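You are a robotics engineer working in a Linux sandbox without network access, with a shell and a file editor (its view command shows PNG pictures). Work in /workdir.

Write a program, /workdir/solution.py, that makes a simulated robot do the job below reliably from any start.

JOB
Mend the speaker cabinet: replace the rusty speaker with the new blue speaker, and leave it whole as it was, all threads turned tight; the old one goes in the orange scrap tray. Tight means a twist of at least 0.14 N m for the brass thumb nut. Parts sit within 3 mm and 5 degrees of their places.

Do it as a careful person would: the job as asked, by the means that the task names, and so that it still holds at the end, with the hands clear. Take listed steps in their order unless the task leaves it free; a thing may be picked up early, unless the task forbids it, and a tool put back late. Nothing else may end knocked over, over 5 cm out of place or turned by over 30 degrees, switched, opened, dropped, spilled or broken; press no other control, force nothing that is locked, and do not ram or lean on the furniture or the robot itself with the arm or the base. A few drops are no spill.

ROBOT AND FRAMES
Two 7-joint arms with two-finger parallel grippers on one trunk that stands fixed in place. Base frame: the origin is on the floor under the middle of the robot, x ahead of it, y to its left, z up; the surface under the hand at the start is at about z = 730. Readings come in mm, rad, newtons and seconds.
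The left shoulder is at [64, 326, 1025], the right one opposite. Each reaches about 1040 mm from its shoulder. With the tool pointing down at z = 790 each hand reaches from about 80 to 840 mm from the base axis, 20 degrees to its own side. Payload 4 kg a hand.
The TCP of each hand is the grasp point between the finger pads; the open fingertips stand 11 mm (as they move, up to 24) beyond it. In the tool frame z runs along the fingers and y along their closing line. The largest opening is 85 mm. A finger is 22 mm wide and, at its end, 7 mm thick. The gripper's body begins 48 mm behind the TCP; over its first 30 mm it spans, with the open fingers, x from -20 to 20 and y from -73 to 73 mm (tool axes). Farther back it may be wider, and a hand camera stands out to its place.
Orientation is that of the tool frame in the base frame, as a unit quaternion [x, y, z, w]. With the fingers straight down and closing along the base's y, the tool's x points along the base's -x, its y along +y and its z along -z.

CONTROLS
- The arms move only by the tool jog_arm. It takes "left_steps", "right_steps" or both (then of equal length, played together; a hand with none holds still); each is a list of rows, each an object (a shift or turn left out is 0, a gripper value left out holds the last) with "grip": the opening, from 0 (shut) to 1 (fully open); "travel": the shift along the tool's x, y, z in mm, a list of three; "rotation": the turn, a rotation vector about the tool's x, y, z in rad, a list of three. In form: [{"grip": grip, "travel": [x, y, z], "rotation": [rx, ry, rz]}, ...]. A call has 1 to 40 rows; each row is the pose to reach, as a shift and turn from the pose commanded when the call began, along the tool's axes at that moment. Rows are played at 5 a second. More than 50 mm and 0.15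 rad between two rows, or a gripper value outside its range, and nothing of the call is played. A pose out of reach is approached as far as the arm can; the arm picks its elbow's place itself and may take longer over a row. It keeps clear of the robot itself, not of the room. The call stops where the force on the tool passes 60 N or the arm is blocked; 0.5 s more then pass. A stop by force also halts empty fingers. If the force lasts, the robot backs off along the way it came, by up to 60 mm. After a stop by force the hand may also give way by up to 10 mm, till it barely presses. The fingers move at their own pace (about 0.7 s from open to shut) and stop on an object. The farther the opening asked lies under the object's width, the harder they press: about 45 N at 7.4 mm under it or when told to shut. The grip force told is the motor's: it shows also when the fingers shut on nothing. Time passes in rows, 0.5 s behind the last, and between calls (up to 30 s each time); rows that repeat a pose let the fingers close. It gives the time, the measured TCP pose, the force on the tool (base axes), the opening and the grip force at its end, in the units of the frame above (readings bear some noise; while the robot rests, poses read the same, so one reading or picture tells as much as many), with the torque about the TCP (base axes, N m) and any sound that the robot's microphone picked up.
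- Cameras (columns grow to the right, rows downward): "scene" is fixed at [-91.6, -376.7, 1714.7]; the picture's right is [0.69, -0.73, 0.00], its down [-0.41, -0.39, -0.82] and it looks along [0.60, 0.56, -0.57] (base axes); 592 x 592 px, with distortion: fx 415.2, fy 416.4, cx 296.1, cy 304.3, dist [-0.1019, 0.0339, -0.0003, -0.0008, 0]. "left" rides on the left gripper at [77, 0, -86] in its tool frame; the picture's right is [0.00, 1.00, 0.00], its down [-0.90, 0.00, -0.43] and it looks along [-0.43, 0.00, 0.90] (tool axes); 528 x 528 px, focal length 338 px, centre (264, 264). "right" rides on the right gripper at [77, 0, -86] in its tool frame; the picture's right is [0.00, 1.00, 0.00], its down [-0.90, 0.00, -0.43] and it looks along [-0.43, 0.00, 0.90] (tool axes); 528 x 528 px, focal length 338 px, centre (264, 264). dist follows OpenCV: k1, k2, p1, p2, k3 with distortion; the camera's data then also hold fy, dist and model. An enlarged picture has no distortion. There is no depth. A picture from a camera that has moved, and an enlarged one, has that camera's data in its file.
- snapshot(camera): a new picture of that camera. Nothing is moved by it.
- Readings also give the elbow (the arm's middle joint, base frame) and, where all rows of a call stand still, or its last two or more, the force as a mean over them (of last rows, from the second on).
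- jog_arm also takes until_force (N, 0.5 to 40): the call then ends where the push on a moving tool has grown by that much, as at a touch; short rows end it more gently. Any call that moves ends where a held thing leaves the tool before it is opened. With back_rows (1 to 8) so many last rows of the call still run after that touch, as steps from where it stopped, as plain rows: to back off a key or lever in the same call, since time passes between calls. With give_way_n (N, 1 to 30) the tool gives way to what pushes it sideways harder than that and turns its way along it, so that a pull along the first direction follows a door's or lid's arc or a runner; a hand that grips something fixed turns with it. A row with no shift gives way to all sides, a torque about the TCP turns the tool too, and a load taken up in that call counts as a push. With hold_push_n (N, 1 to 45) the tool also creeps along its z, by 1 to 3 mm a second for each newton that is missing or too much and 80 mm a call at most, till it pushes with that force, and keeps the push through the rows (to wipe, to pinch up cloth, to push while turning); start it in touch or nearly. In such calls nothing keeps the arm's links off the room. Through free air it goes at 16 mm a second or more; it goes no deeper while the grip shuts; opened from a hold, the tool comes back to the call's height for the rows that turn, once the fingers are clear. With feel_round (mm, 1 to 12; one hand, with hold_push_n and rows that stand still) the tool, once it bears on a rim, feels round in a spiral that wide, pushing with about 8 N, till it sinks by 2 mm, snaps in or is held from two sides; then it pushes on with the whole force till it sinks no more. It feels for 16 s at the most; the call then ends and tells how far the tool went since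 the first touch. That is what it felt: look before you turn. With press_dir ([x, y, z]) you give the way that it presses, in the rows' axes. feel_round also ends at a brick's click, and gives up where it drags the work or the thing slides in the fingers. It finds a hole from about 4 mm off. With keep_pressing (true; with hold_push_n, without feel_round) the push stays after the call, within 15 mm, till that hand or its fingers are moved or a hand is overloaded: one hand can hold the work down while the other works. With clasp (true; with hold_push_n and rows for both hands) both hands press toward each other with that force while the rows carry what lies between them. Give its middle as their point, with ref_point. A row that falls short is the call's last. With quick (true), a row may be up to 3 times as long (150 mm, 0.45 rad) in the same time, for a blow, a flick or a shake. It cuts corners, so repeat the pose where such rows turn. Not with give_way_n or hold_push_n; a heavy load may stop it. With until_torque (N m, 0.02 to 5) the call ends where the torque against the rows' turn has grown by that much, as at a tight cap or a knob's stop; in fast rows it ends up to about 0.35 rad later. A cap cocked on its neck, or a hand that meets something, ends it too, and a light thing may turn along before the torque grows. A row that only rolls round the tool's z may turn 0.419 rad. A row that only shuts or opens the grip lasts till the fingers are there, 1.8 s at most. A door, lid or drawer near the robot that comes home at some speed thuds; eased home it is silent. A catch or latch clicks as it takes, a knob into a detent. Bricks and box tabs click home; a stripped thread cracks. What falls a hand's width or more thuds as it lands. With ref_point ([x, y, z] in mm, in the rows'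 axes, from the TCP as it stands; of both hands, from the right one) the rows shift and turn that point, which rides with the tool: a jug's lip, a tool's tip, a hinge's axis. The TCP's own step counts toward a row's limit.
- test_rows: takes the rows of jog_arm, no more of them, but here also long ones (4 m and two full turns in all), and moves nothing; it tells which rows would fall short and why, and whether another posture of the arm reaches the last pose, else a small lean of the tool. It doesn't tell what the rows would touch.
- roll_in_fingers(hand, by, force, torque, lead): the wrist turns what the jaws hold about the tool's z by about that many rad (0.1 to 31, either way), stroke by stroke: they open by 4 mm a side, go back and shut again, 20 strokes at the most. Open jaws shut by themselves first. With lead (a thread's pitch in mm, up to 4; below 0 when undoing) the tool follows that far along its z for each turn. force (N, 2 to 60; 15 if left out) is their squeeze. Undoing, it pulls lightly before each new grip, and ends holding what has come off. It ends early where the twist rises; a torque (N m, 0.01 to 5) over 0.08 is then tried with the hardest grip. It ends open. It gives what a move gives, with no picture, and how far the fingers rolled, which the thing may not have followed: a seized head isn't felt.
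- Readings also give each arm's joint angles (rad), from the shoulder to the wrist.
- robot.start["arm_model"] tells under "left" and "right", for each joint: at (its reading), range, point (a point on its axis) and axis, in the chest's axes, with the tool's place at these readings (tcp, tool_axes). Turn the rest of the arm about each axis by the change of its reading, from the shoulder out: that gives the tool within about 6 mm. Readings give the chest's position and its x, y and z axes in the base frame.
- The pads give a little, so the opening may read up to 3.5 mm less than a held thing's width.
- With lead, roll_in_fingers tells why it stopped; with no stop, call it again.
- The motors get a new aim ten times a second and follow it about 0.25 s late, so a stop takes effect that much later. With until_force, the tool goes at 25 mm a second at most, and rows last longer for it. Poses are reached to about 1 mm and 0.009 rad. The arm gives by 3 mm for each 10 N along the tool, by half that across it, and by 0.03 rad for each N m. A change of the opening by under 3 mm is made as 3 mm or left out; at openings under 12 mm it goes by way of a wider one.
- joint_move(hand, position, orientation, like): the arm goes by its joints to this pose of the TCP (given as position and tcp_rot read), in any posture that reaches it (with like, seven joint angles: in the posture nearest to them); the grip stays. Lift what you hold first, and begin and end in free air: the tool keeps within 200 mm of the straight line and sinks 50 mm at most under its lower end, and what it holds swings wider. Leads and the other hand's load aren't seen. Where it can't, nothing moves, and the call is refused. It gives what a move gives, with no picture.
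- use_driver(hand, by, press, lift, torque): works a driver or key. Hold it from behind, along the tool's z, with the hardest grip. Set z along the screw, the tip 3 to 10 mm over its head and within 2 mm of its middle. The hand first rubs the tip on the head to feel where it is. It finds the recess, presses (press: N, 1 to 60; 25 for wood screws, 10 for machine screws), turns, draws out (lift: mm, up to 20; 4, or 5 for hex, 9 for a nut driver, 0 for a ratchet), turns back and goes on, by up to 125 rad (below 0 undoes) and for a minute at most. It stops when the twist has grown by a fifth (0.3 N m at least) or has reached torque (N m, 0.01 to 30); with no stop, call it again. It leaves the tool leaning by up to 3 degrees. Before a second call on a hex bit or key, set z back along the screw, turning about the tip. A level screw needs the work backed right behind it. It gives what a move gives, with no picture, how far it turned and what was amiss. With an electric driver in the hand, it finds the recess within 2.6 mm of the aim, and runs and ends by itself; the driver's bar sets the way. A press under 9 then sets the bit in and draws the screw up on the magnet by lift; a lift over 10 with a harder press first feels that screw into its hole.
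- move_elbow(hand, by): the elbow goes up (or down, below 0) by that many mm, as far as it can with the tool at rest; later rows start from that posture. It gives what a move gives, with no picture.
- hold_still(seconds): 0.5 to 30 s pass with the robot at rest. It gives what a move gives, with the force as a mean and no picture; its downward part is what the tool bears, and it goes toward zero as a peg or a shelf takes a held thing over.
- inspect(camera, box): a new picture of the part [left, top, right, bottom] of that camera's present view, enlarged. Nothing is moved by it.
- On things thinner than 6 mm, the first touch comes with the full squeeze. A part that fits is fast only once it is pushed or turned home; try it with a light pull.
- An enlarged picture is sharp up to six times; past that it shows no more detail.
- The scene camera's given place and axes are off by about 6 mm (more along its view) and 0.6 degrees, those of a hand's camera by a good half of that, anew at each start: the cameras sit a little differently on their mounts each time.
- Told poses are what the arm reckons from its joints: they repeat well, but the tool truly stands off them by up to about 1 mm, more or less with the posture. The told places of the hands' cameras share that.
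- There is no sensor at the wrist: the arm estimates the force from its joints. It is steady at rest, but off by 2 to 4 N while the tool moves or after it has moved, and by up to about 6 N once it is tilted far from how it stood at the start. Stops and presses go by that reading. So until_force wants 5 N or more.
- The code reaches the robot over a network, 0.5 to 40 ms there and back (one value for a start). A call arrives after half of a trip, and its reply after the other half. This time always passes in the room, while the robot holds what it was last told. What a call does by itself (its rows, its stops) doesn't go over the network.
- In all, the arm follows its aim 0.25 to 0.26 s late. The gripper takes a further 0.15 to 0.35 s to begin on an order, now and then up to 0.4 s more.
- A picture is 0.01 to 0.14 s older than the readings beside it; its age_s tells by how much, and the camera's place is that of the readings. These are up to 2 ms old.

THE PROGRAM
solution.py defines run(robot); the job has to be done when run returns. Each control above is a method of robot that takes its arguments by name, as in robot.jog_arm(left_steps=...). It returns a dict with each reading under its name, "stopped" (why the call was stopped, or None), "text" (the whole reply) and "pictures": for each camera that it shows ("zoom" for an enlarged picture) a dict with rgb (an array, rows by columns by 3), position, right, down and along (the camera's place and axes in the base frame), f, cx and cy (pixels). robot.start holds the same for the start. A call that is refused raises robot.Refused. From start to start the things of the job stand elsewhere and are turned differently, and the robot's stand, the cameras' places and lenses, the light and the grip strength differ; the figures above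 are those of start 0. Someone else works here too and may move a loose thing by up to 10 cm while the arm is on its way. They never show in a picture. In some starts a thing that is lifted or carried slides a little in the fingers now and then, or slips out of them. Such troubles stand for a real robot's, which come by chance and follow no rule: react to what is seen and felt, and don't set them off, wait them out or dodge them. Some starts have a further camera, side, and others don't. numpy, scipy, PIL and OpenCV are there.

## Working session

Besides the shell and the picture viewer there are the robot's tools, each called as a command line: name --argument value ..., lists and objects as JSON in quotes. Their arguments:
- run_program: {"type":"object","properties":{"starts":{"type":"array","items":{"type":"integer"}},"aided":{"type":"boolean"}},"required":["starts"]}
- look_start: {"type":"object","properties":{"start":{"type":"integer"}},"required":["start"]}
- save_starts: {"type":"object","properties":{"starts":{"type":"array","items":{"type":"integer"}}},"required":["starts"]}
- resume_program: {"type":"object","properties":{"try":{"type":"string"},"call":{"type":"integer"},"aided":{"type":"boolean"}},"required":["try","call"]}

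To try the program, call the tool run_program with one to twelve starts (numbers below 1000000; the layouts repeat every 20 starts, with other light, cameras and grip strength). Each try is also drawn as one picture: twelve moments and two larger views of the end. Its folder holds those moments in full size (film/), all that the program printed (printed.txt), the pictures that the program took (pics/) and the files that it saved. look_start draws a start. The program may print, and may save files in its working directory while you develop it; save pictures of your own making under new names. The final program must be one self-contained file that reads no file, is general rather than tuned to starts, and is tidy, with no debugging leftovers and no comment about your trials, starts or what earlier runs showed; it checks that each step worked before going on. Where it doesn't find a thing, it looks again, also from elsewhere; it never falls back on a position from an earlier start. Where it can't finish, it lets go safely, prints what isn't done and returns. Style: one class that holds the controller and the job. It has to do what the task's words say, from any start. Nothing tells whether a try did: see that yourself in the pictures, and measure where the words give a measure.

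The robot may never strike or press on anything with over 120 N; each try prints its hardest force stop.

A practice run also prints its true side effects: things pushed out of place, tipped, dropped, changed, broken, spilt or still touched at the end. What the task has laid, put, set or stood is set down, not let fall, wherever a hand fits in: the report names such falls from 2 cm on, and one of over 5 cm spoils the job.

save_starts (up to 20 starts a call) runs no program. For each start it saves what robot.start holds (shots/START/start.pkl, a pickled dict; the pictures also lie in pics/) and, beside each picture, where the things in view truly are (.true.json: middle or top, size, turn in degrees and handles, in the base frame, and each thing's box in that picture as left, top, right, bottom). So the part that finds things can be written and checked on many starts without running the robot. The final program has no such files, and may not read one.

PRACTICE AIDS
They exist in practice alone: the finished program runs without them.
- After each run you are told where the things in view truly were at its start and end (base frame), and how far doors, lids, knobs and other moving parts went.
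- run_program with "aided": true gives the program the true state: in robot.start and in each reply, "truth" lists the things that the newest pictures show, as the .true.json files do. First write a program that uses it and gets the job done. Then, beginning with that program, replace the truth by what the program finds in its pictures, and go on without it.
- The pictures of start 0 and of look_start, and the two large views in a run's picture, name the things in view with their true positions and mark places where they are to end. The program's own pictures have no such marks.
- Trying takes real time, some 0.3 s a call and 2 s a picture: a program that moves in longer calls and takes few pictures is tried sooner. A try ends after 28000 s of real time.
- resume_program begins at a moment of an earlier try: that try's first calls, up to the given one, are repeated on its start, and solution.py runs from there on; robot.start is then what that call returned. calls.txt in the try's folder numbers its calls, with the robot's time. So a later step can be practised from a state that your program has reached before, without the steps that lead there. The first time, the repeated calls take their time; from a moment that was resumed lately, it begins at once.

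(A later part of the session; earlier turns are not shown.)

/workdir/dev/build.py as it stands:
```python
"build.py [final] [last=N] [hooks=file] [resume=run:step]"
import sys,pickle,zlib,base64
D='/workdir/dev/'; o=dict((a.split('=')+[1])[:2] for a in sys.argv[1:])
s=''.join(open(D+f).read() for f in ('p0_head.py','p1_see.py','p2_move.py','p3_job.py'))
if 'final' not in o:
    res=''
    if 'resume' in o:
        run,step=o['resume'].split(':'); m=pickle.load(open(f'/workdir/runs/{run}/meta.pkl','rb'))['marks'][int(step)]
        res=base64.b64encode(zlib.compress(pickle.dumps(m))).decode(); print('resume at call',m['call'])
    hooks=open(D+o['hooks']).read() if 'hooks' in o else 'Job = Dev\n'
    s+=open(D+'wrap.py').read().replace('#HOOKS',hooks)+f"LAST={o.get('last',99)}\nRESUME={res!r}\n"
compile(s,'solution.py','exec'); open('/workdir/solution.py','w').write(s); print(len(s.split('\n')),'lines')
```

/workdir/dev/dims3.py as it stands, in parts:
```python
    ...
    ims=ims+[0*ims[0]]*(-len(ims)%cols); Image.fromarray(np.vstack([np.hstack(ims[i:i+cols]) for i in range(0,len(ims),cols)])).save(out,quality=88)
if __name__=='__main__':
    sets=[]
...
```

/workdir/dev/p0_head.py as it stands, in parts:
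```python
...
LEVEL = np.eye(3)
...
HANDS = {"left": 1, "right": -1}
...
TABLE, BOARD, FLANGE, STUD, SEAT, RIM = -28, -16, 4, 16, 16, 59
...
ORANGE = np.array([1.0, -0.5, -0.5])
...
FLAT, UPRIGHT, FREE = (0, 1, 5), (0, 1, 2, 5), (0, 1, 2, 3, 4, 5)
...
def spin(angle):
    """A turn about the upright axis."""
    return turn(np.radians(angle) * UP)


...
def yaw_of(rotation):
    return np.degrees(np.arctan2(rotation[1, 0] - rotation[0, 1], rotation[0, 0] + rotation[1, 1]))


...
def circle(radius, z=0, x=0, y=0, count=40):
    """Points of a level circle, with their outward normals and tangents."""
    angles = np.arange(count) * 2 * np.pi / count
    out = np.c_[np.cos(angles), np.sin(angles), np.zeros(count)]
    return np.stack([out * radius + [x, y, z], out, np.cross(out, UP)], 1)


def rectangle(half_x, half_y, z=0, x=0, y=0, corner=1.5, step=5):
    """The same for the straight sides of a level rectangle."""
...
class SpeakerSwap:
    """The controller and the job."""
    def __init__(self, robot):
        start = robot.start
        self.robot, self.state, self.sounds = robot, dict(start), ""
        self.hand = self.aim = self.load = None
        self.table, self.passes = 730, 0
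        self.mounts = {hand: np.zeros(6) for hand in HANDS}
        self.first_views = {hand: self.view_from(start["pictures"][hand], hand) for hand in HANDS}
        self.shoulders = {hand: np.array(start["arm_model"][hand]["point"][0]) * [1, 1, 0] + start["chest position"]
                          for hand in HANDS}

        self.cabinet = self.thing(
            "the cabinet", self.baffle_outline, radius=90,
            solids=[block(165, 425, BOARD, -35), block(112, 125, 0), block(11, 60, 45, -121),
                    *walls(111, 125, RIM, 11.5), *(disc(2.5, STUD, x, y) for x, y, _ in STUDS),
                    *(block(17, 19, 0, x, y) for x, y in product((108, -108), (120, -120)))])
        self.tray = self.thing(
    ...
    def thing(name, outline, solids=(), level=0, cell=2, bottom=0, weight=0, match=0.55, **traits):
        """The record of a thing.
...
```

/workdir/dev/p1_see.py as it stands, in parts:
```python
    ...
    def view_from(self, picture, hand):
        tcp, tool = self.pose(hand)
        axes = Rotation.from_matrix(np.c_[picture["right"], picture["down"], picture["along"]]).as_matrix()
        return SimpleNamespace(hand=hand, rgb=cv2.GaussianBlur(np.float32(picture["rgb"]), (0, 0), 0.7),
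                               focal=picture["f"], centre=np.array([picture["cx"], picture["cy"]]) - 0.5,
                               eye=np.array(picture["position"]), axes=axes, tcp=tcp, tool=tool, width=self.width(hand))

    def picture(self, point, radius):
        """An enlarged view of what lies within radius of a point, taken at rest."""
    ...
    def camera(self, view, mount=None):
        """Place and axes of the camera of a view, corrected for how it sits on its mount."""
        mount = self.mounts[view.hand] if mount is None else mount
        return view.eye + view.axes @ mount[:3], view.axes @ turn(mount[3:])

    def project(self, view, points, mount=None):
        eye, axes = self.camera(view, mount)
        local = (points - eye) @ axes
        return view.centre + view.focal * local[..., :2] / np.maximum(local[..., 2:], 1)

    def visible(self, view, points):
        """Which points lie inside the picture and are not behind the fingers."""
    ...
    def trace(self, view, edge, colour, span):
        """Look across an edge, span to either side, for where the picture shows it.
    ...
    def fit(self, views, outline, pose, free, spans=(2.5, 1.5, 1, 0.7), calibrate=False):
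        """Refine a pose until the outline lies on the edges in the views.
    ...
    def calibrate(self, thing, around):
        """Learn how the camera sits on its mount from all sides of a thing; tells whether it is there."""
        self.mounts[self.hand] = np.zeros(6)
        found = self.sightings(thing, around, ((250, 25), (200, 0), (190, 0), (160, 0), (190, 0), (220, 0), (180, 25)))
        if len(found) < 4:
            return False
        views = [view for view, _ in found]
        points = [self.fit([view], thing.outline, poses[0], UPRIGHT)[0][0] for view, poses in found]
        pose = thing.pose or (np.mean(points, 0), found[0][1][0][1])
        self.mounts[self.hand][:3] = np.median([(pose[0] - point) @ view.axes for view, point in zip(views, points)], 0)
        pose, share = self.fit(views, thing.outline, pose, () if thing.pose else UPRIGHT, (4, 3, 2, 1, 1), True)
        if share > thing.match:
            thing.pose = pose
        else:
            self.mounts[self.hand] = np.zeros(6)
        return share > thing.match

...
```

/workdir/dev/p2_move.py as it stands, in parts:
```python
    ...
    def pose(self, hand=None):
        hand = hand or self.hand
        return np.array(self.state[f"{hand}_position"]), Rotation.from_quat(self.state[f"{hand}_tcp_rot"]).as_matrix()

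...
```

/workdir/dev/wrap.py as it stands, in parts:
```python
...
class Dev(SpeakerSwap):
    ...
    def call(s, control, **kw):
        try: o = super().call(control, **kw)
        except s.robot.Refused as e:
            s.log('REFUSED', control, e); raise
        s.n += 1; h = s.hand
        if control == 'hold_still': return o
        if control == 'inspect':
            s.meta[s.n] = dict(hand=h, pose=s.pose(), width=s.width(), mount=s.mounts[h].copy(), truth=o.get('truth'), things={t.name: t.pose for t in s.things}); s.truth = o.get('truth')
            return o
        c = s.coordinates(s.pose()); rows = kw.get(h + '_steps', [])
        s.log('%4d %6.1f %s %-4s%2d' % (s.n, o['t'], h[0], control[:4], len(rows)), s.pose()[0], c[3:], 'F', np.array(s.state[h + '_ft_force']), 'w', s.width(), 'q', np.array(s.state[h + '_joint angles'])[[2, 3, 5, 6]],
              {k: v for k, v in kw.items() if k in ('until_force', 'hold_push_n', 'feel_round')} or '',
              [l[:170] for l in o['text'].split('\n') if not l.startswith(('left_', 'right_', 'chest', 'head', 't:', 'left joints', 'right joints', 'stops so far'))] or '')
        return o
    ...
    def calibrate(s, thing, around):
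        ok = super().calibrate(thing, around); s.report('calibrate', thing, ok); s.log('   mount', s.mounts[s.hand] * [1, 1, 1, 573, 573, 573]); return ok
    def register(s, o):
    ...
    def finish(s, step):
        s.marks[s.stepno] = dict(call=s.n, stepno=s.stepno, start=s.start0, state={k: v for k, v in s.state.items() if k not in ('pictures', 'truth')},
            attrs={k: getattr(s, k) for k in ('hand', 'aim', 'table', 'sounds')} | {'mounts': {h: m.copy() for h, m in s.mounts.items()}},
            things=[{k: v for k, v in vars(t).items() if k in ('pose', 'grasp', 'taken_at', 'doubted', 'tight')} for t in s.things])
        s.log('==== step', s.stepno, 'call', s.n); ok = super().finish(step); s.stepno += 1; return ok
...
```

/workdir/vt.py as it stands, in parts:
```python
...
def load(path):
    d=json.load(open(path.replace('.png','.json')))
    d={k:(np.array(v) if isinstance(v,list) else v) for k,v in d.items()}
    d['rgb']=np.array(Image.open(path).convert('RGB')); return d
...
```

View /workdir/runs/012_start0/film.png

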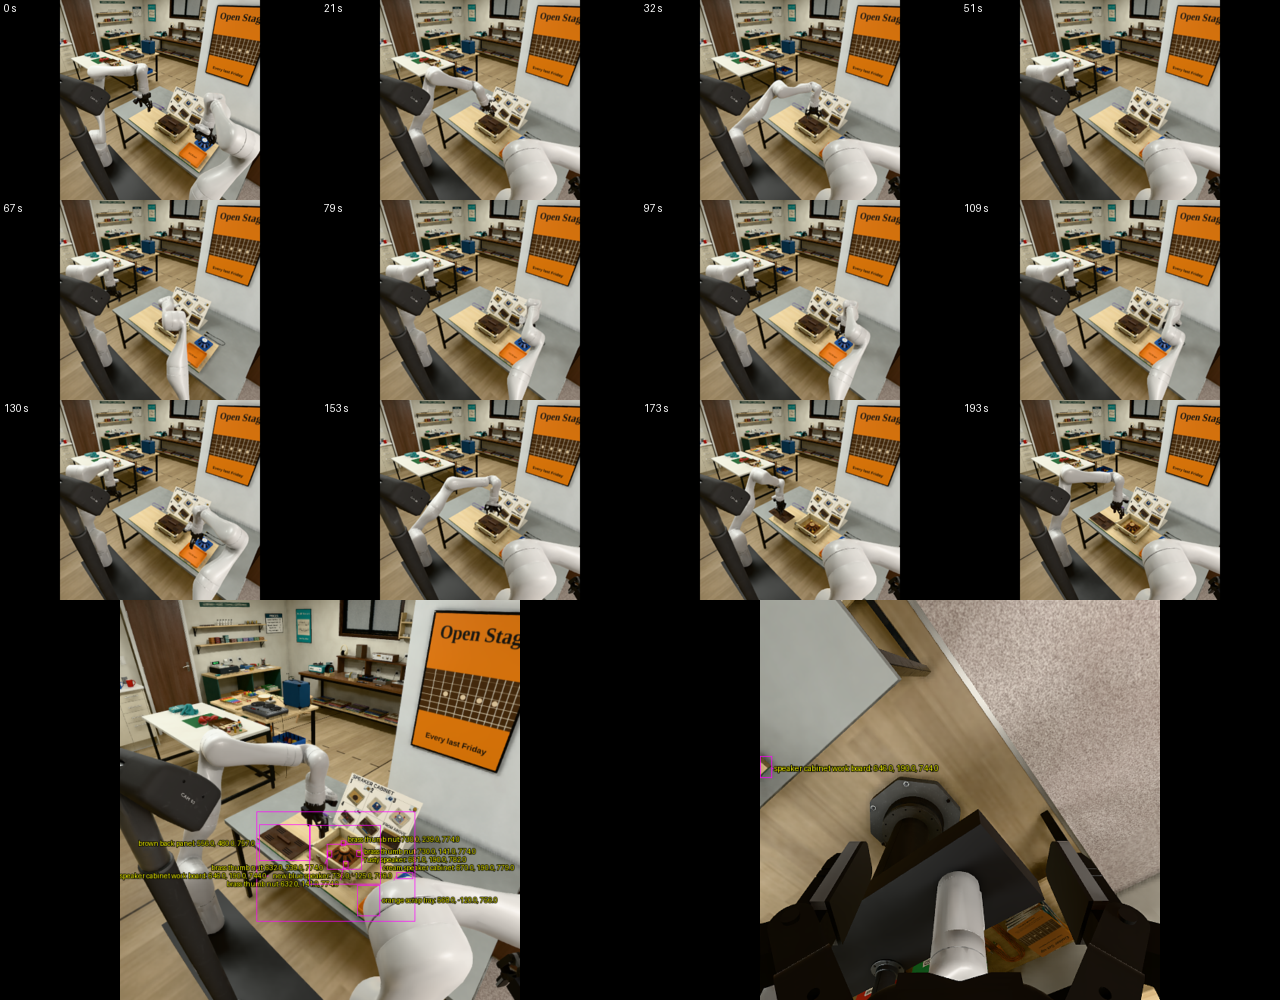

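```bash
cd /workdir && ls runs/012_start0 runs/012_start0/pics | head -40; cat runs/012_start0/pics/033*.json; grep -E "calibrate|mount|measure" runs/012_start1/log.txt | cut -c1-220; cat dev/off.py | head -60
```

```text
runs/012_start0:
calls.txt
film
film.png
log.txt
meta.pkl
pics
printed.txt
solution.py

runs/012_start0/pics:
000_left.json
000_left.png
000_right.json
000_right.png
000_scene.json
000_scene.png
007_zoom.json
007_zoom.png
011_zoom.json
011_zoom.png
014_zoom.json
014_zoom.png
018_zoom.json
018_zoom.png
023_zoom.json
023_zoom.png
027_zoom.json
027_zoom.png
030_zoom.json
030_zoom.png
034_zoom.json
034_zoom.png
042_zoom.json
042_zoom.png
045_zoom.json
045_zoom.png
049_zoom.json
049_zoom.png
052_zoom.json
   > calibrate the back panel True [680.8 139.8 818. ] yaw -0.3 lean 0.0 head 0 [8, 11, 14, 18, 21, 24, 27] 0.84 0.87 0.82 0.87 0.86 0.85 0.79 0.86
   mount [-2.3  1.9 -2.5  3.6  0.3  4.9]
   > calibrate the back panel True [680.8 139.8 818. ] yaw -0.3 lean 0.0 head 0 [33, 36, 39, 42, 45, 48, 51] 0.99 1.00 1.00 1.00 0.99 1.00 0.99 0.80
   mount [ 1.2 -1.5  6.1 -0.4 -0.4  2. ]
   > measure the new speaker True [ 811.8 -155.   742.6] yaw -2.1 lean 1.6 head 1 [57, 60] 0.29 0.93 0.18 0.91 0.25 0.91 0.22 0.93
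   > measure the scrap tray True [ 570.  -170.8  743.1] yaw -0.2 lean 0.3 head -44 [66, 70] 0.65 0.56 0.67 0.59 0.63 0.56 0.59 0.59
   > measure the back panel True [680.7 139.9 817.7] yaw -0.3 lean 0.2 head 10 [76, 79] 0.88 0.88 0.90 0.84 0.89 0.88 0.88 0.84
   > measure the back panel True [556.6 430.8 756.6] yaw -0.3 lean 0.2 head 56 [96, 100] 0.87 0.88 0.83 0.87 0.87 0.88 0.88 0.87
"offline harness: the perception methods on saved views"
import pickle,glob,sys,time,os
import numpy as np
np.set_printoptions(precision=2,suppress=True,linewidth=200)
D='/workdir/dev/'
exec(open(D+'p0_head.py').read()+'class See:\n'+open(D+'p1_see.py').read())
NS=SimpleNamespace
M=pickle.load(open(D+'mounts.pkl','rb')); S=(2,3,5,6,7,8,9,10,11,17,19,34)
def mk(d):
    pic=d['pic']
    return NS(hand=d.get('hand','left'),rgb=cv2.GaussianBlur(pic['rgb'].astype(np.float32),(0,0),0.7),focal=pic['f'],centre=np.array([pic['cx'],pic['cy']])-0.5,
      eye=np.array(pic['position']),axes=Rotation.from_matrix(np.c_[pic['right'],pic['down'],pic['along']]).as_matrix(),tcp=d['pose'][0],tool=d['pose'][1],width=d['width'],truth=d['truth'])
def ld(s,tag,run='010'): return [mk(pickle.load(open(f,'rb'))) for f in sorted(glob.glob(f'/workdir/runs/{run}_start{s}/v*_{tag}.pkl'))]
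def tr(v,name): return [t for t in v.truth if t['name'].startswith(name)]
def see(s):
    j=See(); j.mounts={'left':M[s].copy(),'right':np.zeros(6)}; return j
def draw(j,v,outline,pose,r=22,size=300,txt=''):
    p,R=pose; uv0=j.project(v,p); k=size/(2*r*v.focal/norm(p-v.eye))
    im=cv2.warpAffine(np.clip(v.rgb,0,255).astype(np.uint8),np.array([[k,0,size/2-k*uv0[0]],[0,k,size/2-k*uv0[1]]]),(size,size),flags=cv2.INTER_CUBIC)
    for e,c in outline(R.T@(j.camera(v)[0]-p)):
        W=p+e[:,0]@R.T
        for u,ok in zip((j.project(v,W)-uv0)*k+size/2,j.visible(v,W)):
            if abs(u).max()<2000: cv2.circle(im,tuple(int(x*16) for x in u),18,(0,255,0) if ok else (255,0,0),-1,cv2.LINE_AA,4)
    cv2.putText(im,txt,(2,12),0,.42,(255,0,255)); return im
def sheet(ims,cols,out='/tmp/a.jpg'):
    from PIL import Image
    ims=ims+[0*ims[0]]*(-len(ims)%cols); Image.fromarray(np.vstack([np.hstack(ims[i:i+cols]) for i in range(0,len(ims),cols)])).save(out,quality=88)cat: 'runs/012_start0/pics/033*.json': No such file or directory
```

```bash
cd /workdir && cat runs/012_start0/pics/007_zoom.json; echo; head -12 runs/012_start0/calls.txt; cat runs/012_start0/pics/000_left.json; ls runs/012_start0/pics/*zoom.png | wc -l; python -c "
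import pickle
m=pickle.load(open('runs/012_start0/meta.pkl','rb'))['meta'];print(list(m))"
```

```text
{"position": [661.8, 128.0, 1152.1], "right": [-0.3183, -0.948, -0.0011], "down": [-0.9479, 0.3182, 0.0106], "along": [-0.0097, 0.0044, -1.0], "f": 337.7, "cx": 264.0, "cy": 264.0, "age_s": 0.031}
1 7.9 s joint_move
2 15.3 s joint_move
3 16.8 s jog_arm
4 17.8 s hold_still
5 17.8 s inspect
6 19.8 s jog_arm
7 20.8 s hold_still
8 20.8 s inspect
9 22.3 s jog_arm
10 23.3 s hold_still
11 23.4 s inspect
12 26.8 s jog_arm
{"position": [378.5, 295.8, 1149.2], "right": [-0.0016, 1.0, 0.0014], "down": [0.903, 0.0009, 0.4297], "along": [0.4297, 0.0019, -0.903], "f": 337.7, "cx": 264.0, "cy": 264.0, "age_s": 0.025}35
[5, 8, 11, 14, 18, 21, 24, 27, 33, 36, 39, 42, 45, 48, 51, 54, 57, 61, 64, 67, 71, 74, 77, 81, 84, 87, 91, 94, 97, 101, 107, 110, 115, 128, 132]
```

```bash
cd /workdir/dev && cat > rp.py <<'EOF'
"offline harness on the pictures of a run"
import pickle,glob,sys,time,os,json
import numpy as np
from PIL import Image
np.set_printoptions(precision=2,suppress=True,linewidth=200)
D='/workdir/dev/'
exec(''.join(open(D+f).read() for f in ('p0_head.py','p1_see.py','p2_move.py','p3_job.py')))
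NS=SimpleNamespace
class Run:
    def __init__(s,name):
        s.dir=f'/workdir/runs/{name}/'; d=pickle.load(open(s.dir+'meta.pkl','rb')); s.meta,s.marks=d['meta'],d['marks']
        fs=sorted(glob.glob(s.dir+'pics/*_zoom.png'),key=lambda f:int(os.path.basename(f).split('_')[0])); s.files=dict(zip(list(s.meta)[::-1],fs[::-1]))
        s.j=SpeakerSwap(NS(start=list(s.marks.values())[0]['start']))
    def at(s,n):
        "the controller as it was at call n"
        m=s.meta[n]; j=s.j; j.hand=m['hand']; j.mounts[j.hand]=m['mount'].copy()
        for t in j.things: t.pose=m['things'][t.name]
        if j.cabinet.pose: j.table=j.cabinet.pose[0][2]+TABLE
        j.aim=m['pose']; return j
    def view(s,n):
        m=s.meta[n]; f=s.files[n]; pic=json.load(open(f[:-3]+'json')); rgb=np.array(Image.open(f).convert('RGB'))
        return NS(hand=m['hand'],raw=rgb,rgb=cv2.GaussianBlur(rgb.astype(np.float32),(0,0),0.7),focal=pic['f'],centre=np.array([pic['cx'],pic['cy']])-0.5,n=n,
          eye=np.array(pic['position']),axes=Rotation.from_matrix(np.c_[pic['right'],pic['down'],pic['along']]).as_matrix(),tcp=m['pose'][0],tool=m['pose'][1],width=m['width'],truth=m['truth'])
def draw(j,v,outline,pose,r=22,size=400,txt=''):
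    p,R=pose; uv0=j.project(v,p); k=size/(2*r*v.focal/norm(p-v.eye))
    im=cv2.warpAffine(v.raw,np.array([[k,0,size/2-k*uv0[0]],[0,k,size/2-k*uv0[1]]]),(size,size),flags=cv2.INTER_CUBIC)
    for e,c in outline(R.T@(j.camera(v)[0]-p)):
        W=p+e[:,0]@R.T
        for u,ok in zip((j.project(v,W)-uv0)*k+size/2,j.visible(v,W)):
            if abs(u).max()<2000: cv2.circle(im,tuple(int(x*16) for x in u),14,(0,255,0) if ok else (255,0,0),-1,cv2.LINE_AA,4)
    cv2.putText(im,txt or str(v.n),(2,12),0,.42,(255,0,255)); return im
def sheet(ims,cols,out='/tmp/a.jpg'):
    ims=ims+[0*ims[0]]*(-len(ims)%cols); Image.fromarray(np.vstack([np.hstack(ims[i:i+cols]) for i in range(0,len(ims),cols)])).save(out,quality=88)
def raw(v,size=400):
    im=cv2.resize(v.raw,(size,size),interpolation=cv2.INTER_AREA); cv2.putText(im,str(v.n),(2,14),0,.5,(255,0,255)); return im
if __name__=='__main__':
    r=Run(sys.argv[1]); sheet([raw(r.view(int(n)),int(sys.argv[3])) for n in sys.argv[4:]],int(sys.argv[2]))
EOF
cat > t10.py <<'EOF'
from rp import *
for name,sp in (('012_start0',[57,61,67,71,77,81,87,91]),('012_start1',[57,60])):
    r=Run(name); j=r.at(51); vs=[r.view(n) for n in (33,36,39,42,45,48,51)]
    j.mounts['right']=np.array([1.4,1.9,-1,0,0,0]) if name[-1]=='0' else np.array([1.2,-1.5,6.1,0,0,0])
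    p,q=j.fit(vs,j.panel.outline,j.panel.pose,UPRIGHT,(4,3,2,1,1,1,1),True); print(p[0],q,j.mounts['right']*[1,1,1,573,573,573])
    for v in vs: print(j.fit([v],j.panel.outline,p,UPRIGHT)[0][0]-p[0],end=' ')
    print()
    P=(np.array([736,-125,742.]),spin(-8)) if name[-1]=='0' else (np.array([813,-154,742.]),spin(-2))
    ws=[r.view(n) for n in sp]
    for v in ws: a,q=j.fit([v],j.blue.outline,P,UPRIGHT,(4,3,2,1,1)); print(a[0],'%.2f'%q,end=' ')
    print()
    p,q=j.fit(ws,j.blue.outline,P,UPRIGHT,(4,3,2,1,1,1,1),True); print(p[0],q,j.mounts['right']*[1,1,1,573,573,573])
    for v in vs: print(j.fit([v],j.panel.outline,j.panel.pose,UPRIGHT,(4,3,2,1,1))[0][0],end=' ')
    print()
EOF
python t10.py
```

```text
[681.95 191.46 817.39] 0.890461215932914 [ 0.06 -0.53 -1.11 -2.4   2.41  2.93]
[ 0.   -0.03  0.  ] [ 0.06 -0.03 -0.04] [-0.    0.4  -0.09] [-0.06 -0.04 -0.07] [-0.04  0.43 -0.12] [-0.03 -0.06  0.09] [0.01 0.03 0.09] 
[ 737.37 -123.73  741.21] 0.97 [ 736.58 -123.94  742.02] 0.92 [ 736.48 -123.68  741.68] 0.89 [ 737.38 -124.08  741.89] 0.94 [ 737.33 -123.99  741.56] 0.95 [ 736.47 -123.55  741.71] 0.92 [ 736.57 -124.    741.63] 0.90 [ 737.21 -123.75  741.67] 0.90 
[ 736.9  -123.81  739.23] 0.8983922829581994 [-0.08 -1.55  1.01 -1.78  1.84  1.81]
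[683.04 192.3  815.24] [682.88 192.18 815.15] [683.46 192.78 815.61] [682.75 192.07 815.19] [683.11 192.71 815.31] [682.1  192.56 815.24] [681.3  193.3  815.91] 
[681.99 139.23 817.74] 0.9193128578865174 [ 2.24 -2.44  6.33 -0.45 -0.66 10.32]
[ 0.06 -0.22 -0.04] [-0.07  0.06  0.18] [-0.03  0.04 -0.18] [0.04 0.   0.04] [ 0.05  0.07 -0.05] [-0.08 -0.11  0.13] [-0.    0.09 -0.  ] 
[ 812.82 -155.02  742.76] 0.71 [ 813.12 -154.63  743.51] 0.58 
[ 816.5  -156.91  743.21] 0.8963855421686747 [ 1.72  1.08  5.58 10.4  11.45 -2.15]
[685.   139.81 818.47] [683.72 135.59 818.3 ] [683.44 135.12 818.68] [682.94 136.2  817.78] [686.28 139.94 819.63] [680.85 139.68 818.07] [685.6  138.8  818.47] 
```

```bash
cd /workdir/dev && cat > t10.py <<'EOF'
from rp import *
M=pickle.load(open(D+'mounts.pkl','rb')); A=np.array(list(M.values()))*[1,1,1,573,573,573]; print(A.mean(0),A.std(0))
for name,sp in (('012_start0',[57,61,67,71,77,81,87,91]),('012_start1',[57,60])):
    r=Run(name); j=r.at(51); vs=[r.view(n) for n in (33,36,39,42,45,48,51)]
    j.mounts['right']=np.array([1.4,1.9,-1,0,0,0]) if name[-1]=='0' else np.array([1.2,-1.5,6.1,0,0,0])
    p,q=j.fit(vs,j.panel.outline,j.panel.pose,(0,1,2),(4,3,2,1,1),True); print(p[0],q,j.mounts['right']*[1,1,1,573,573,573])
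    P=(np.array([736,-125,742.]),spin(-8)) if name[-1]=='0' else (np.array([813,-154,742.]),spin(-2))
    ws=[r.view(n) for n in sp]
    for v in ws: a,q=j.fit([v],j.blue.outline,P,UPRIGHT,(4,3,2,1,1)); print(a[0],'%.1f %.2f'%(yaw_of(a[1]),q),end=' ')
    print()
    sheet([draw(j,v,j.blue.outline,a,95,500) for v in ws[:2]]+[draw(r.at(70 if name[-1]=='1' else 101),r.view(n),j.tray.outline,r.at(76 if name[-1]=='1' else 107).tray.pose,125,500) for n in ((66,70) if name[-1]=='1' else (97,101))],2)
EOF
python t10.py
```

```text
[ 0.87  0.49  0.19 -0.13 -0.6   0.17] [1.59 2.05 2.73 2.17 1.91 3.5 ]
[681.95 191.47 817.42] 0.8945435466946485 [ 0.08 -0.54 -1.12 -2.42  2.38  1.72]
[ 737.35 -123.73  741.2 ] -8.1 0.94 [ 736.57 -123.95  742.01] -8.1 0.92 [ 736.52 -123.63  741.74] -8.1 0.89 [ 737.4  -124.02  741.86] -8.2 0.96 [ 737.32 -123.98  741.56] -8.2 0.96 [ 736.48 -123.56  741.7 ] -8.2 0.92 [ 736.58 -123.94  741.66] -8.1 0.91 [ 737.22 -123.68  741.65] -8.1 0.91 
[682.02 139.25 817.82] 0.8901673640167364 [ 2.27 -2.51  6.24 -0.48 -0.82  1.9 ]
[ 812.76 -154.96  742.88] -2.1 0.72 [ 813.18 -154.66  743.52] -2.0 0.60 
```

View /tmp/a.jpg

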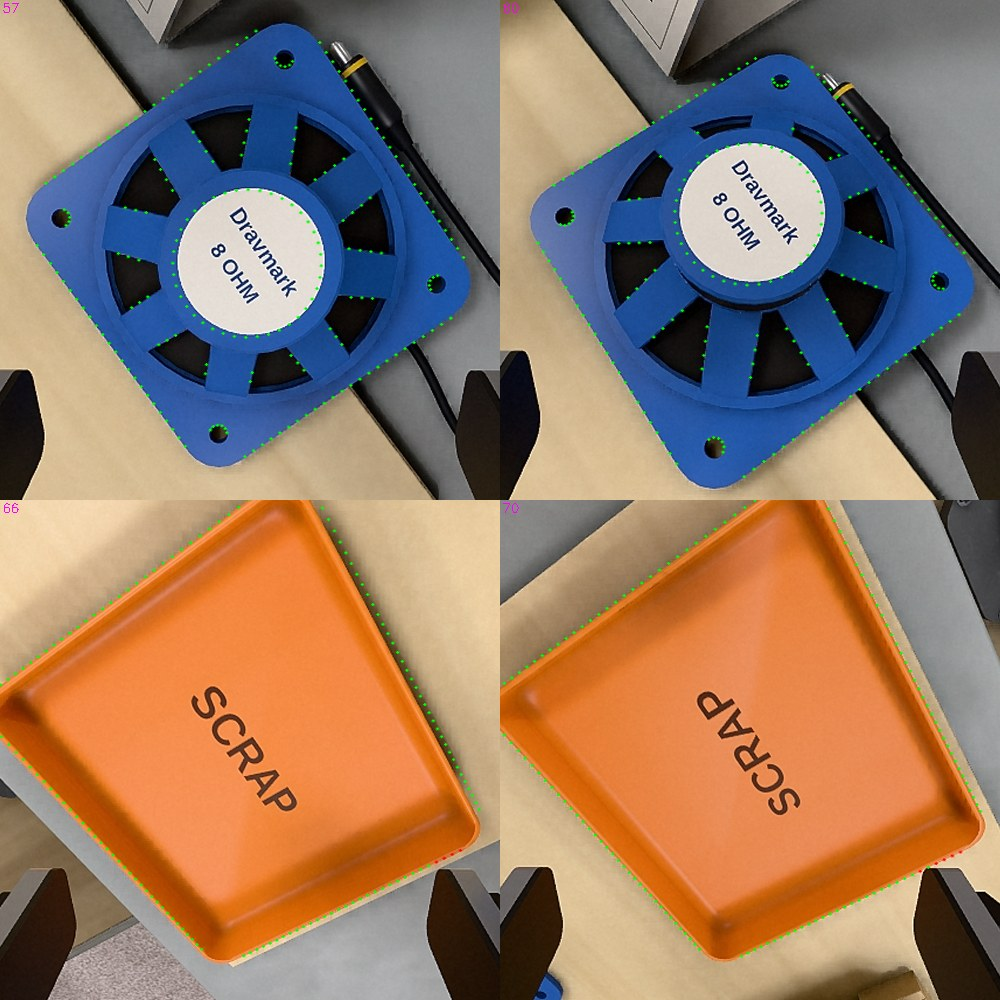

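```bash
cd /workdir/dev && cat > t11.py <<'EOF'
from rp import *
for name,ns in (('012_start0',[94,97,101]),('012_start1',[63,66,70])):
    r=Run(name); j=r.at(51); vs=[r.view(n) for n in (33,36,39,42,45,48,51)]
    p,q=j.fit(vs,j.panel.outline,j.panel.pose,(0,1,2),(4,3,2,1,1),True)
    P=(np.array([569,-119 if name[-1]=='0' else -170,742.]),LEVEL)
    for n in ns:
        v=r.view(n); out=[]
        E=rectangle(77.5,87.5,27,corner=16); W=E.copy(); W[:,0]+=P[0]; seen=j.visible(v,W[:,0])
        px,nm,ok=j.trace(v,W,ORANGE,6); d=((px-j.project(v,W[:,0]))*nm).sum(1)
        for o in ([1,0,0],[-1,0,0],[0,1,0],[0,-1,0]):
            k=(E[:,1]@o>0.9)&seen&ok; out.append('%s %5.1f±%.1f'%(o[:2],np.median(d[k]),np.median(abs(d[k]-np.median(d[k])))) if k.sum()>3 else '%s   -      '%o[:2])
        print(n,(v.eye-P[0]).round(),*out)
EOF
python t11.py; grep -h -o '"name": "orange scrap tray[^}]*' ../shots/0/pics/*scene*.true.json ../shots/0/*.true.json 2>/dev/null | head -2; python rp.py 012_start1 3 440 63 66 70
```

```text
94 [110.  32. 340.] [1, 0]   0.9±0.4 [-1, 0]  -0.1±0.1 [0, 1]   0.9±0.1 [0, -1]  -0.8±0.0
97 [-16.  91. 224.] [1, 0]   0.3±0.1 [-1, 0]  -0.3±0.1 [0, 1]   1.2±0.1 [0, -1]  -0.5±0.1
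101 [ 24. -93. 224.] [1, 0]  -0.3±0.1 [-1, 0]   0.5±0.0 [0, 1]   0.4±0.1 [0, -1]   0.2±0.0
63 [112.  32. 336.] [1, 0]   1.8±0.2 [-1, 0]   0.8±0.0 [0, 1]  -0.3±0.2 [0, -1]   0.4±0.2
66 [ 55.  75. 225.] [1, 0]  -0.0±0.2 [-1, 0]   0.3±0.2 [0, 1]  -0.7±0.2 [0, -1]   0.9±0.2
70 [-47. -81. 225.] [1, 0]   0.0±0.2 [-1, 0]   0.3±0.1 [0, 1]  -0.2±0.1 [0, -1]   0.7±0.2
"name": "orange scrap tray", "centre": [568.0, -120.0, 756.0], "size": [175.0, 155.0, 28.0], "yaw": -90.0, "tilt": 0, "foot_top_z": [742.0, 770.0], "box": [350, 421, 436, 499]
```

```bash
cd /workdir/dev && python - <<'EOF'
def sub(f,a,b):
    s=open(f).read(); assert s.count(a)==1,(f,a,s.count(a)); open(f,'w').write(s.replace(a,b))
sub('p0_head.py','''        self.mounts = {hand: np.zeros(6) for hand in HANDS}
''','''        self.mounts = {hand: np.zeros(6) for hand in HANDS}
        self.offsets = {hand: np.zeros(3) for hand in HANDS}
''')
sub('p1_see.py','''                               eye=np.array(picture["position"]), axes=axes, tcp=tcp, tool=tool, width=self.width(hand))''',
'''                               eye=picture["position"] + self.offsets[hand], axes=axes, tcp=tcp, tool=tool,
                               width=self.width(hand))''')
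sub('p1_see.py','''        """Learn how the camera sits on its mount from all sides of a thing; tells whether it is there."""
''','''        """Learn how the camera sits on its mount from all sides of a thing; tells whether it is there.

        If the other hand has measured the thing, this one's readings are shifted to agree with it.
        """
''')
sub('p1_see.py','''        pose, share = self.fit(views, thing.outline, pose, () if thing.pose else UPRIGHT, (4, 3, 2, 1, 1), True)
        if share > thing.match:
            thing.pose = pose
''','''        pose, share = self.fit(views, thing.outline, pose, (0, 1, 2) if thing.pose else UPRIGHT, (4, 3, 2, 1, 1), True)
        if share > thing.match:
            thing.pose = thing.pose or pose
            self.offsets[self.hand] += thing.pose[0] - pose[0]
            self.aim = self.pose()
''')
sub('p2_move.py','''        return np.array(self.state[f"{hand}_position"]), Rotation.from_quat(self.state[f"{hand}_tcp_rot"]).as_matrix()''',
'''        point = self.state[f"{hand}_position"] + self.offsets[hand]
        return point, Rotation.from_quat(self.state[f"{hand}_tcp_rot"]).as_matrix()''')
sub('wrap.py',"{'mounts': {h: m.copy() for h, m in s.mounts.items()}}","{k: {h: m.copy() for h, m in getattr(s, k).items()} for k in ('mounts', 'offsets')}")
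sub('wrap.py',"mount=s.mounts[h].copy(),","mount=s.mounts[h].copy(), offset=s.offsets[h].copy(),")
sub('wrap.py',"s.mounts[s.hand] * [1, 1, 1, 573, 573, 573])","s.mounts[s.hand] * [1, 1, 1, 573, 573, 573], s.offsets[s.hand])")
sub('rp.py',"eye=np.array(pic['position']),","eye=np.array(pic['position'])+m.get('offset',0),")
EOF
cat > sub.py <<'EOF'
def sub(f,a,b):
    f='/workdir/dev/'+f; s=open(f).read(); assert s.count(a)==1,(f,a,s.count(a)); open(f,'w').write(s.replace(a,b))
EOF
python build.py
```

```text
1234 lines
```

run_program --starts '[0,1,14,5]'

```text
start 0: the program ran to its end; ended at 1556 s after 746 calls; force stops 0; side effects: none; picture: runs/013_start0/film.png
truly, at the start (base frame, mm): new blue speaker middle [736.0, -125.0, 766.0], turned -8.0 degrees; brass thumb nut middle [632.0, 239.0, 774.0], turned -90.0 degrees; brass thumb nut middle [632.0, 141.0, 774.0], turned -90.0 degrees; brown back panel middle [681.0, 190.0, 818.0], turned -90.0 degrees; rusty speaker middle [681.0, 190.0, 782.0], turned -90.0 degrees; cab scrap top [568.0, -120.0, 746.0], turned -90.0 degrees; orange scrap tray middle [568.0, -120.0, 756.0], turned -90.0 degrees; cream speaker cabinet middle [670.0, 190.0, 779.0], turned -90.0 degrees; speaker cabinet work board middle [646.0, 190.0, 744.0], turned -90.0 degrees; black power plug middle [840.0, -80.0, 736.0], turned 0.0 degrees
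truly, at the end (base frame, mm): new blue speaker middle [680.0, 189.0, 782.0], turned 0.0 degrees; brass thumb nut middle [631.0, 238.0, 774.0], turned 42.0 degrees; brass thumb nut middle [631.0, 140.0, 774.0], turned 33.0 degrees; brown back panel middle [680.0, 189.0, 818.0], turned -90.0 degrees; rusty speaker middle [568.0, -120.0, 770.0], turned -90.0 degrees; cream speaker cabinet middle [669.0, 189.0, 779.0], turned -90.0 degrees; speaker cabinet work board middle [645.0, 189.0, 744.0], turned -90.0 degrees; orange scrap tray middle [568.0, -120.0, 756.0], turned -90.0 degrees
The cabinet is mended.
t 1556.4

start 1: the program ran to its end; ended at 1570 s after 755 calls; force stops 0; side effects: none; picture: runs/013_start1/film.png
truly, at the start (base frame, mm): new blue speaker middle [813.0, -154.0, 766.0], turned -92.0 degrees; brass thumb nut middle [632.0, 189.0, 774.0], turned -90.0 degrees; brass thumb nut middle [632.0, 91.0, 774.0], turned -90.0 degrees; brown back panel middle [681.0, 140.0, 818.0], turned -90.0 degrees; rusty speaker middle [681.0, 140.0, 782.0], turned -90.0 degrees; cab scrap top [568.0, -170.0, 746.0], turned -90.0 degrees; orange scrap tray middle [568.0, -170.0, 756.0], turned -90.0 degrees; cream speaker cabinet middle [670.0, 140.0, 779.0], turned -90.0 degrees; speaker cabinet work board middle [646.0, 140.0, 744.0], turned -90.0 degrees
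truly, at the end (base frame, mm): new blue speaker middle [680.0, 140.0, 782.0], turned -90.0 degrees; brass thumb nut middle [631.0, 188.0, 774.0], turned 36.0 degrees; brass thumb nut middle [631.0, 90.0, 774.0], turned 29.0 degrees; brown back panel middle [680.0, 139.0, 818.0], turned -90.0 degrees; rusty speaker middle [569.0, -171.0, 770.0], turned -90.0 degrees; cab scrap top [568.0, -171.0, 746.0], turned -90.0 degrees; cream speaker cabinet middle [669.0, 139.0, 779.0], turned -90.0 degrees; speaker cabinet work board middle [646.0, 139.0, 744.0], turned -90.0 degrees
The cabinet is mended.
t 1569.8

start 14: the program ran to its end; ended at 1816 s after 877 calls; force stops 0; side effects: none; picture: runs/013_start14/film.png
truly, at the start (base frame, mm): new blue speaker middle [736.0, -200.0, 766.0], turned -90.0 degrees; brass thumb nut middle [632.0, 89.0, 774.0], turned -90.0 degrees; brass thumb nut middle [632.0, -9.0, 774.0], turned -90.0 degrees; brown back panel middle [681.0, 40.0, 818.0], turned -90.0 degrees; rusty speaker middle [681.0, 40.0, 782.0], turned -90.0 degrees; cab scrap top [568.0, -270.0, 746.0], turned -90.0 degrees; orange scrap tray middle [568.0, -270.0, 756.0], turned -90.0 degrees; cream speaker cabinet middle [670.0, 40.0, 779.0], turned -90.0 degrees; speaker cabinet work board middle [646.0, 40.0, 744.0], turned -90.0 degrees
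truly, at the end (base frame, mm): new blue speaker middle [681.0, 39.0, 782.0], turned -90.0 degrees; brass thumb nut middle [632.0, 88.0, 774.0], turned 30.0 degrees; brass thumb nut middle [631.0, -10.0, 774.0], turned 34.0 degrees; brown back panel middle [681.0, 39.0, 818.0], turned -90.0 degrees; rusty speaker middle [568.0, -270.0, 770.0], turned -90.0 degrees; cab scrap top [568.0, -270.0, 746.0], turned -90.0 degrees; cream speaker cabinet middle [670.0, 39.0, 779.0], turned -90.0 degrees; speaker cabinet work board middle [646.0, 39.0, 744.0], turned -90.0 degrees; purple jack plug middle [840.0, 322.0, 736.0], turned -180.0 degrees
Setback: the new speaker is no longer where it was.
The cabinet is mended.
t 1815.8

start 5: the program ran to its end; ended at 1557 s after 758 calls; force stops 0; side effects: none; picture: runs/013_start5/film.png
truly, at the start (base frame, mm): new blue speaker middle [737.0, 25.0, 766.0], turned 99.0 degrees; brass thumb nut middle [632.0, 289.0, 774.0], turned -90.0 degrees; brass thumb nut middle [632.0, 191.0, 774.0], turned -90.0 degrees; brown back panel middle [681.0, 240.0, 818.0], turned -90.0 degrees; rusty speaker middle [681.0, 240.0, 782.0], turned -90.0 degrees; cab scrap top [568.0, -70.0, 746.0], turned -90.0 degrees; orange scrap tray middle [568.0, -70.0, 756.0], turned -90.0 degrees; cream speaker cabinet middle [670.0, 240.0, 779.0], turned -90.0 degrees; speaker cabinet work board middle [646.0, 240.0, 744.0], turned -90.0 degrees
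truly, at the end (base frame, mm): new blue speaker middle [680.0, 238.0, 782.0], turned 90.0 degrees; brass thumb nut middle [631.0, 288.0, 774.0], turned 42.0 degrees; brass thumb nut middle [631.0, 190.0, 774.0], turned 38.0 degrees; brown back panel middle [680.0, 239.0, 818.0], turned -90.0 degrees; rusty speaker middle [567.0, -70.0, 770.0], turned -90.0 degrees; cab scrap top [568.0, -70.0, 746.0], turned -90.0 degrees; cream speaker cabinet middle [669.0, 239.0, 779.0], turned -90.0 degrees; speaker cabinet work board middle [646.0, 240.0, 744.0], turned -90.0 degrees; orange scrap tray middle [568.0, -70.0, 756.0], turned -90.0 degrees
Setback: nut 1 slipped out of the fingers.
The cabinet is mended.
t 1556.6
```

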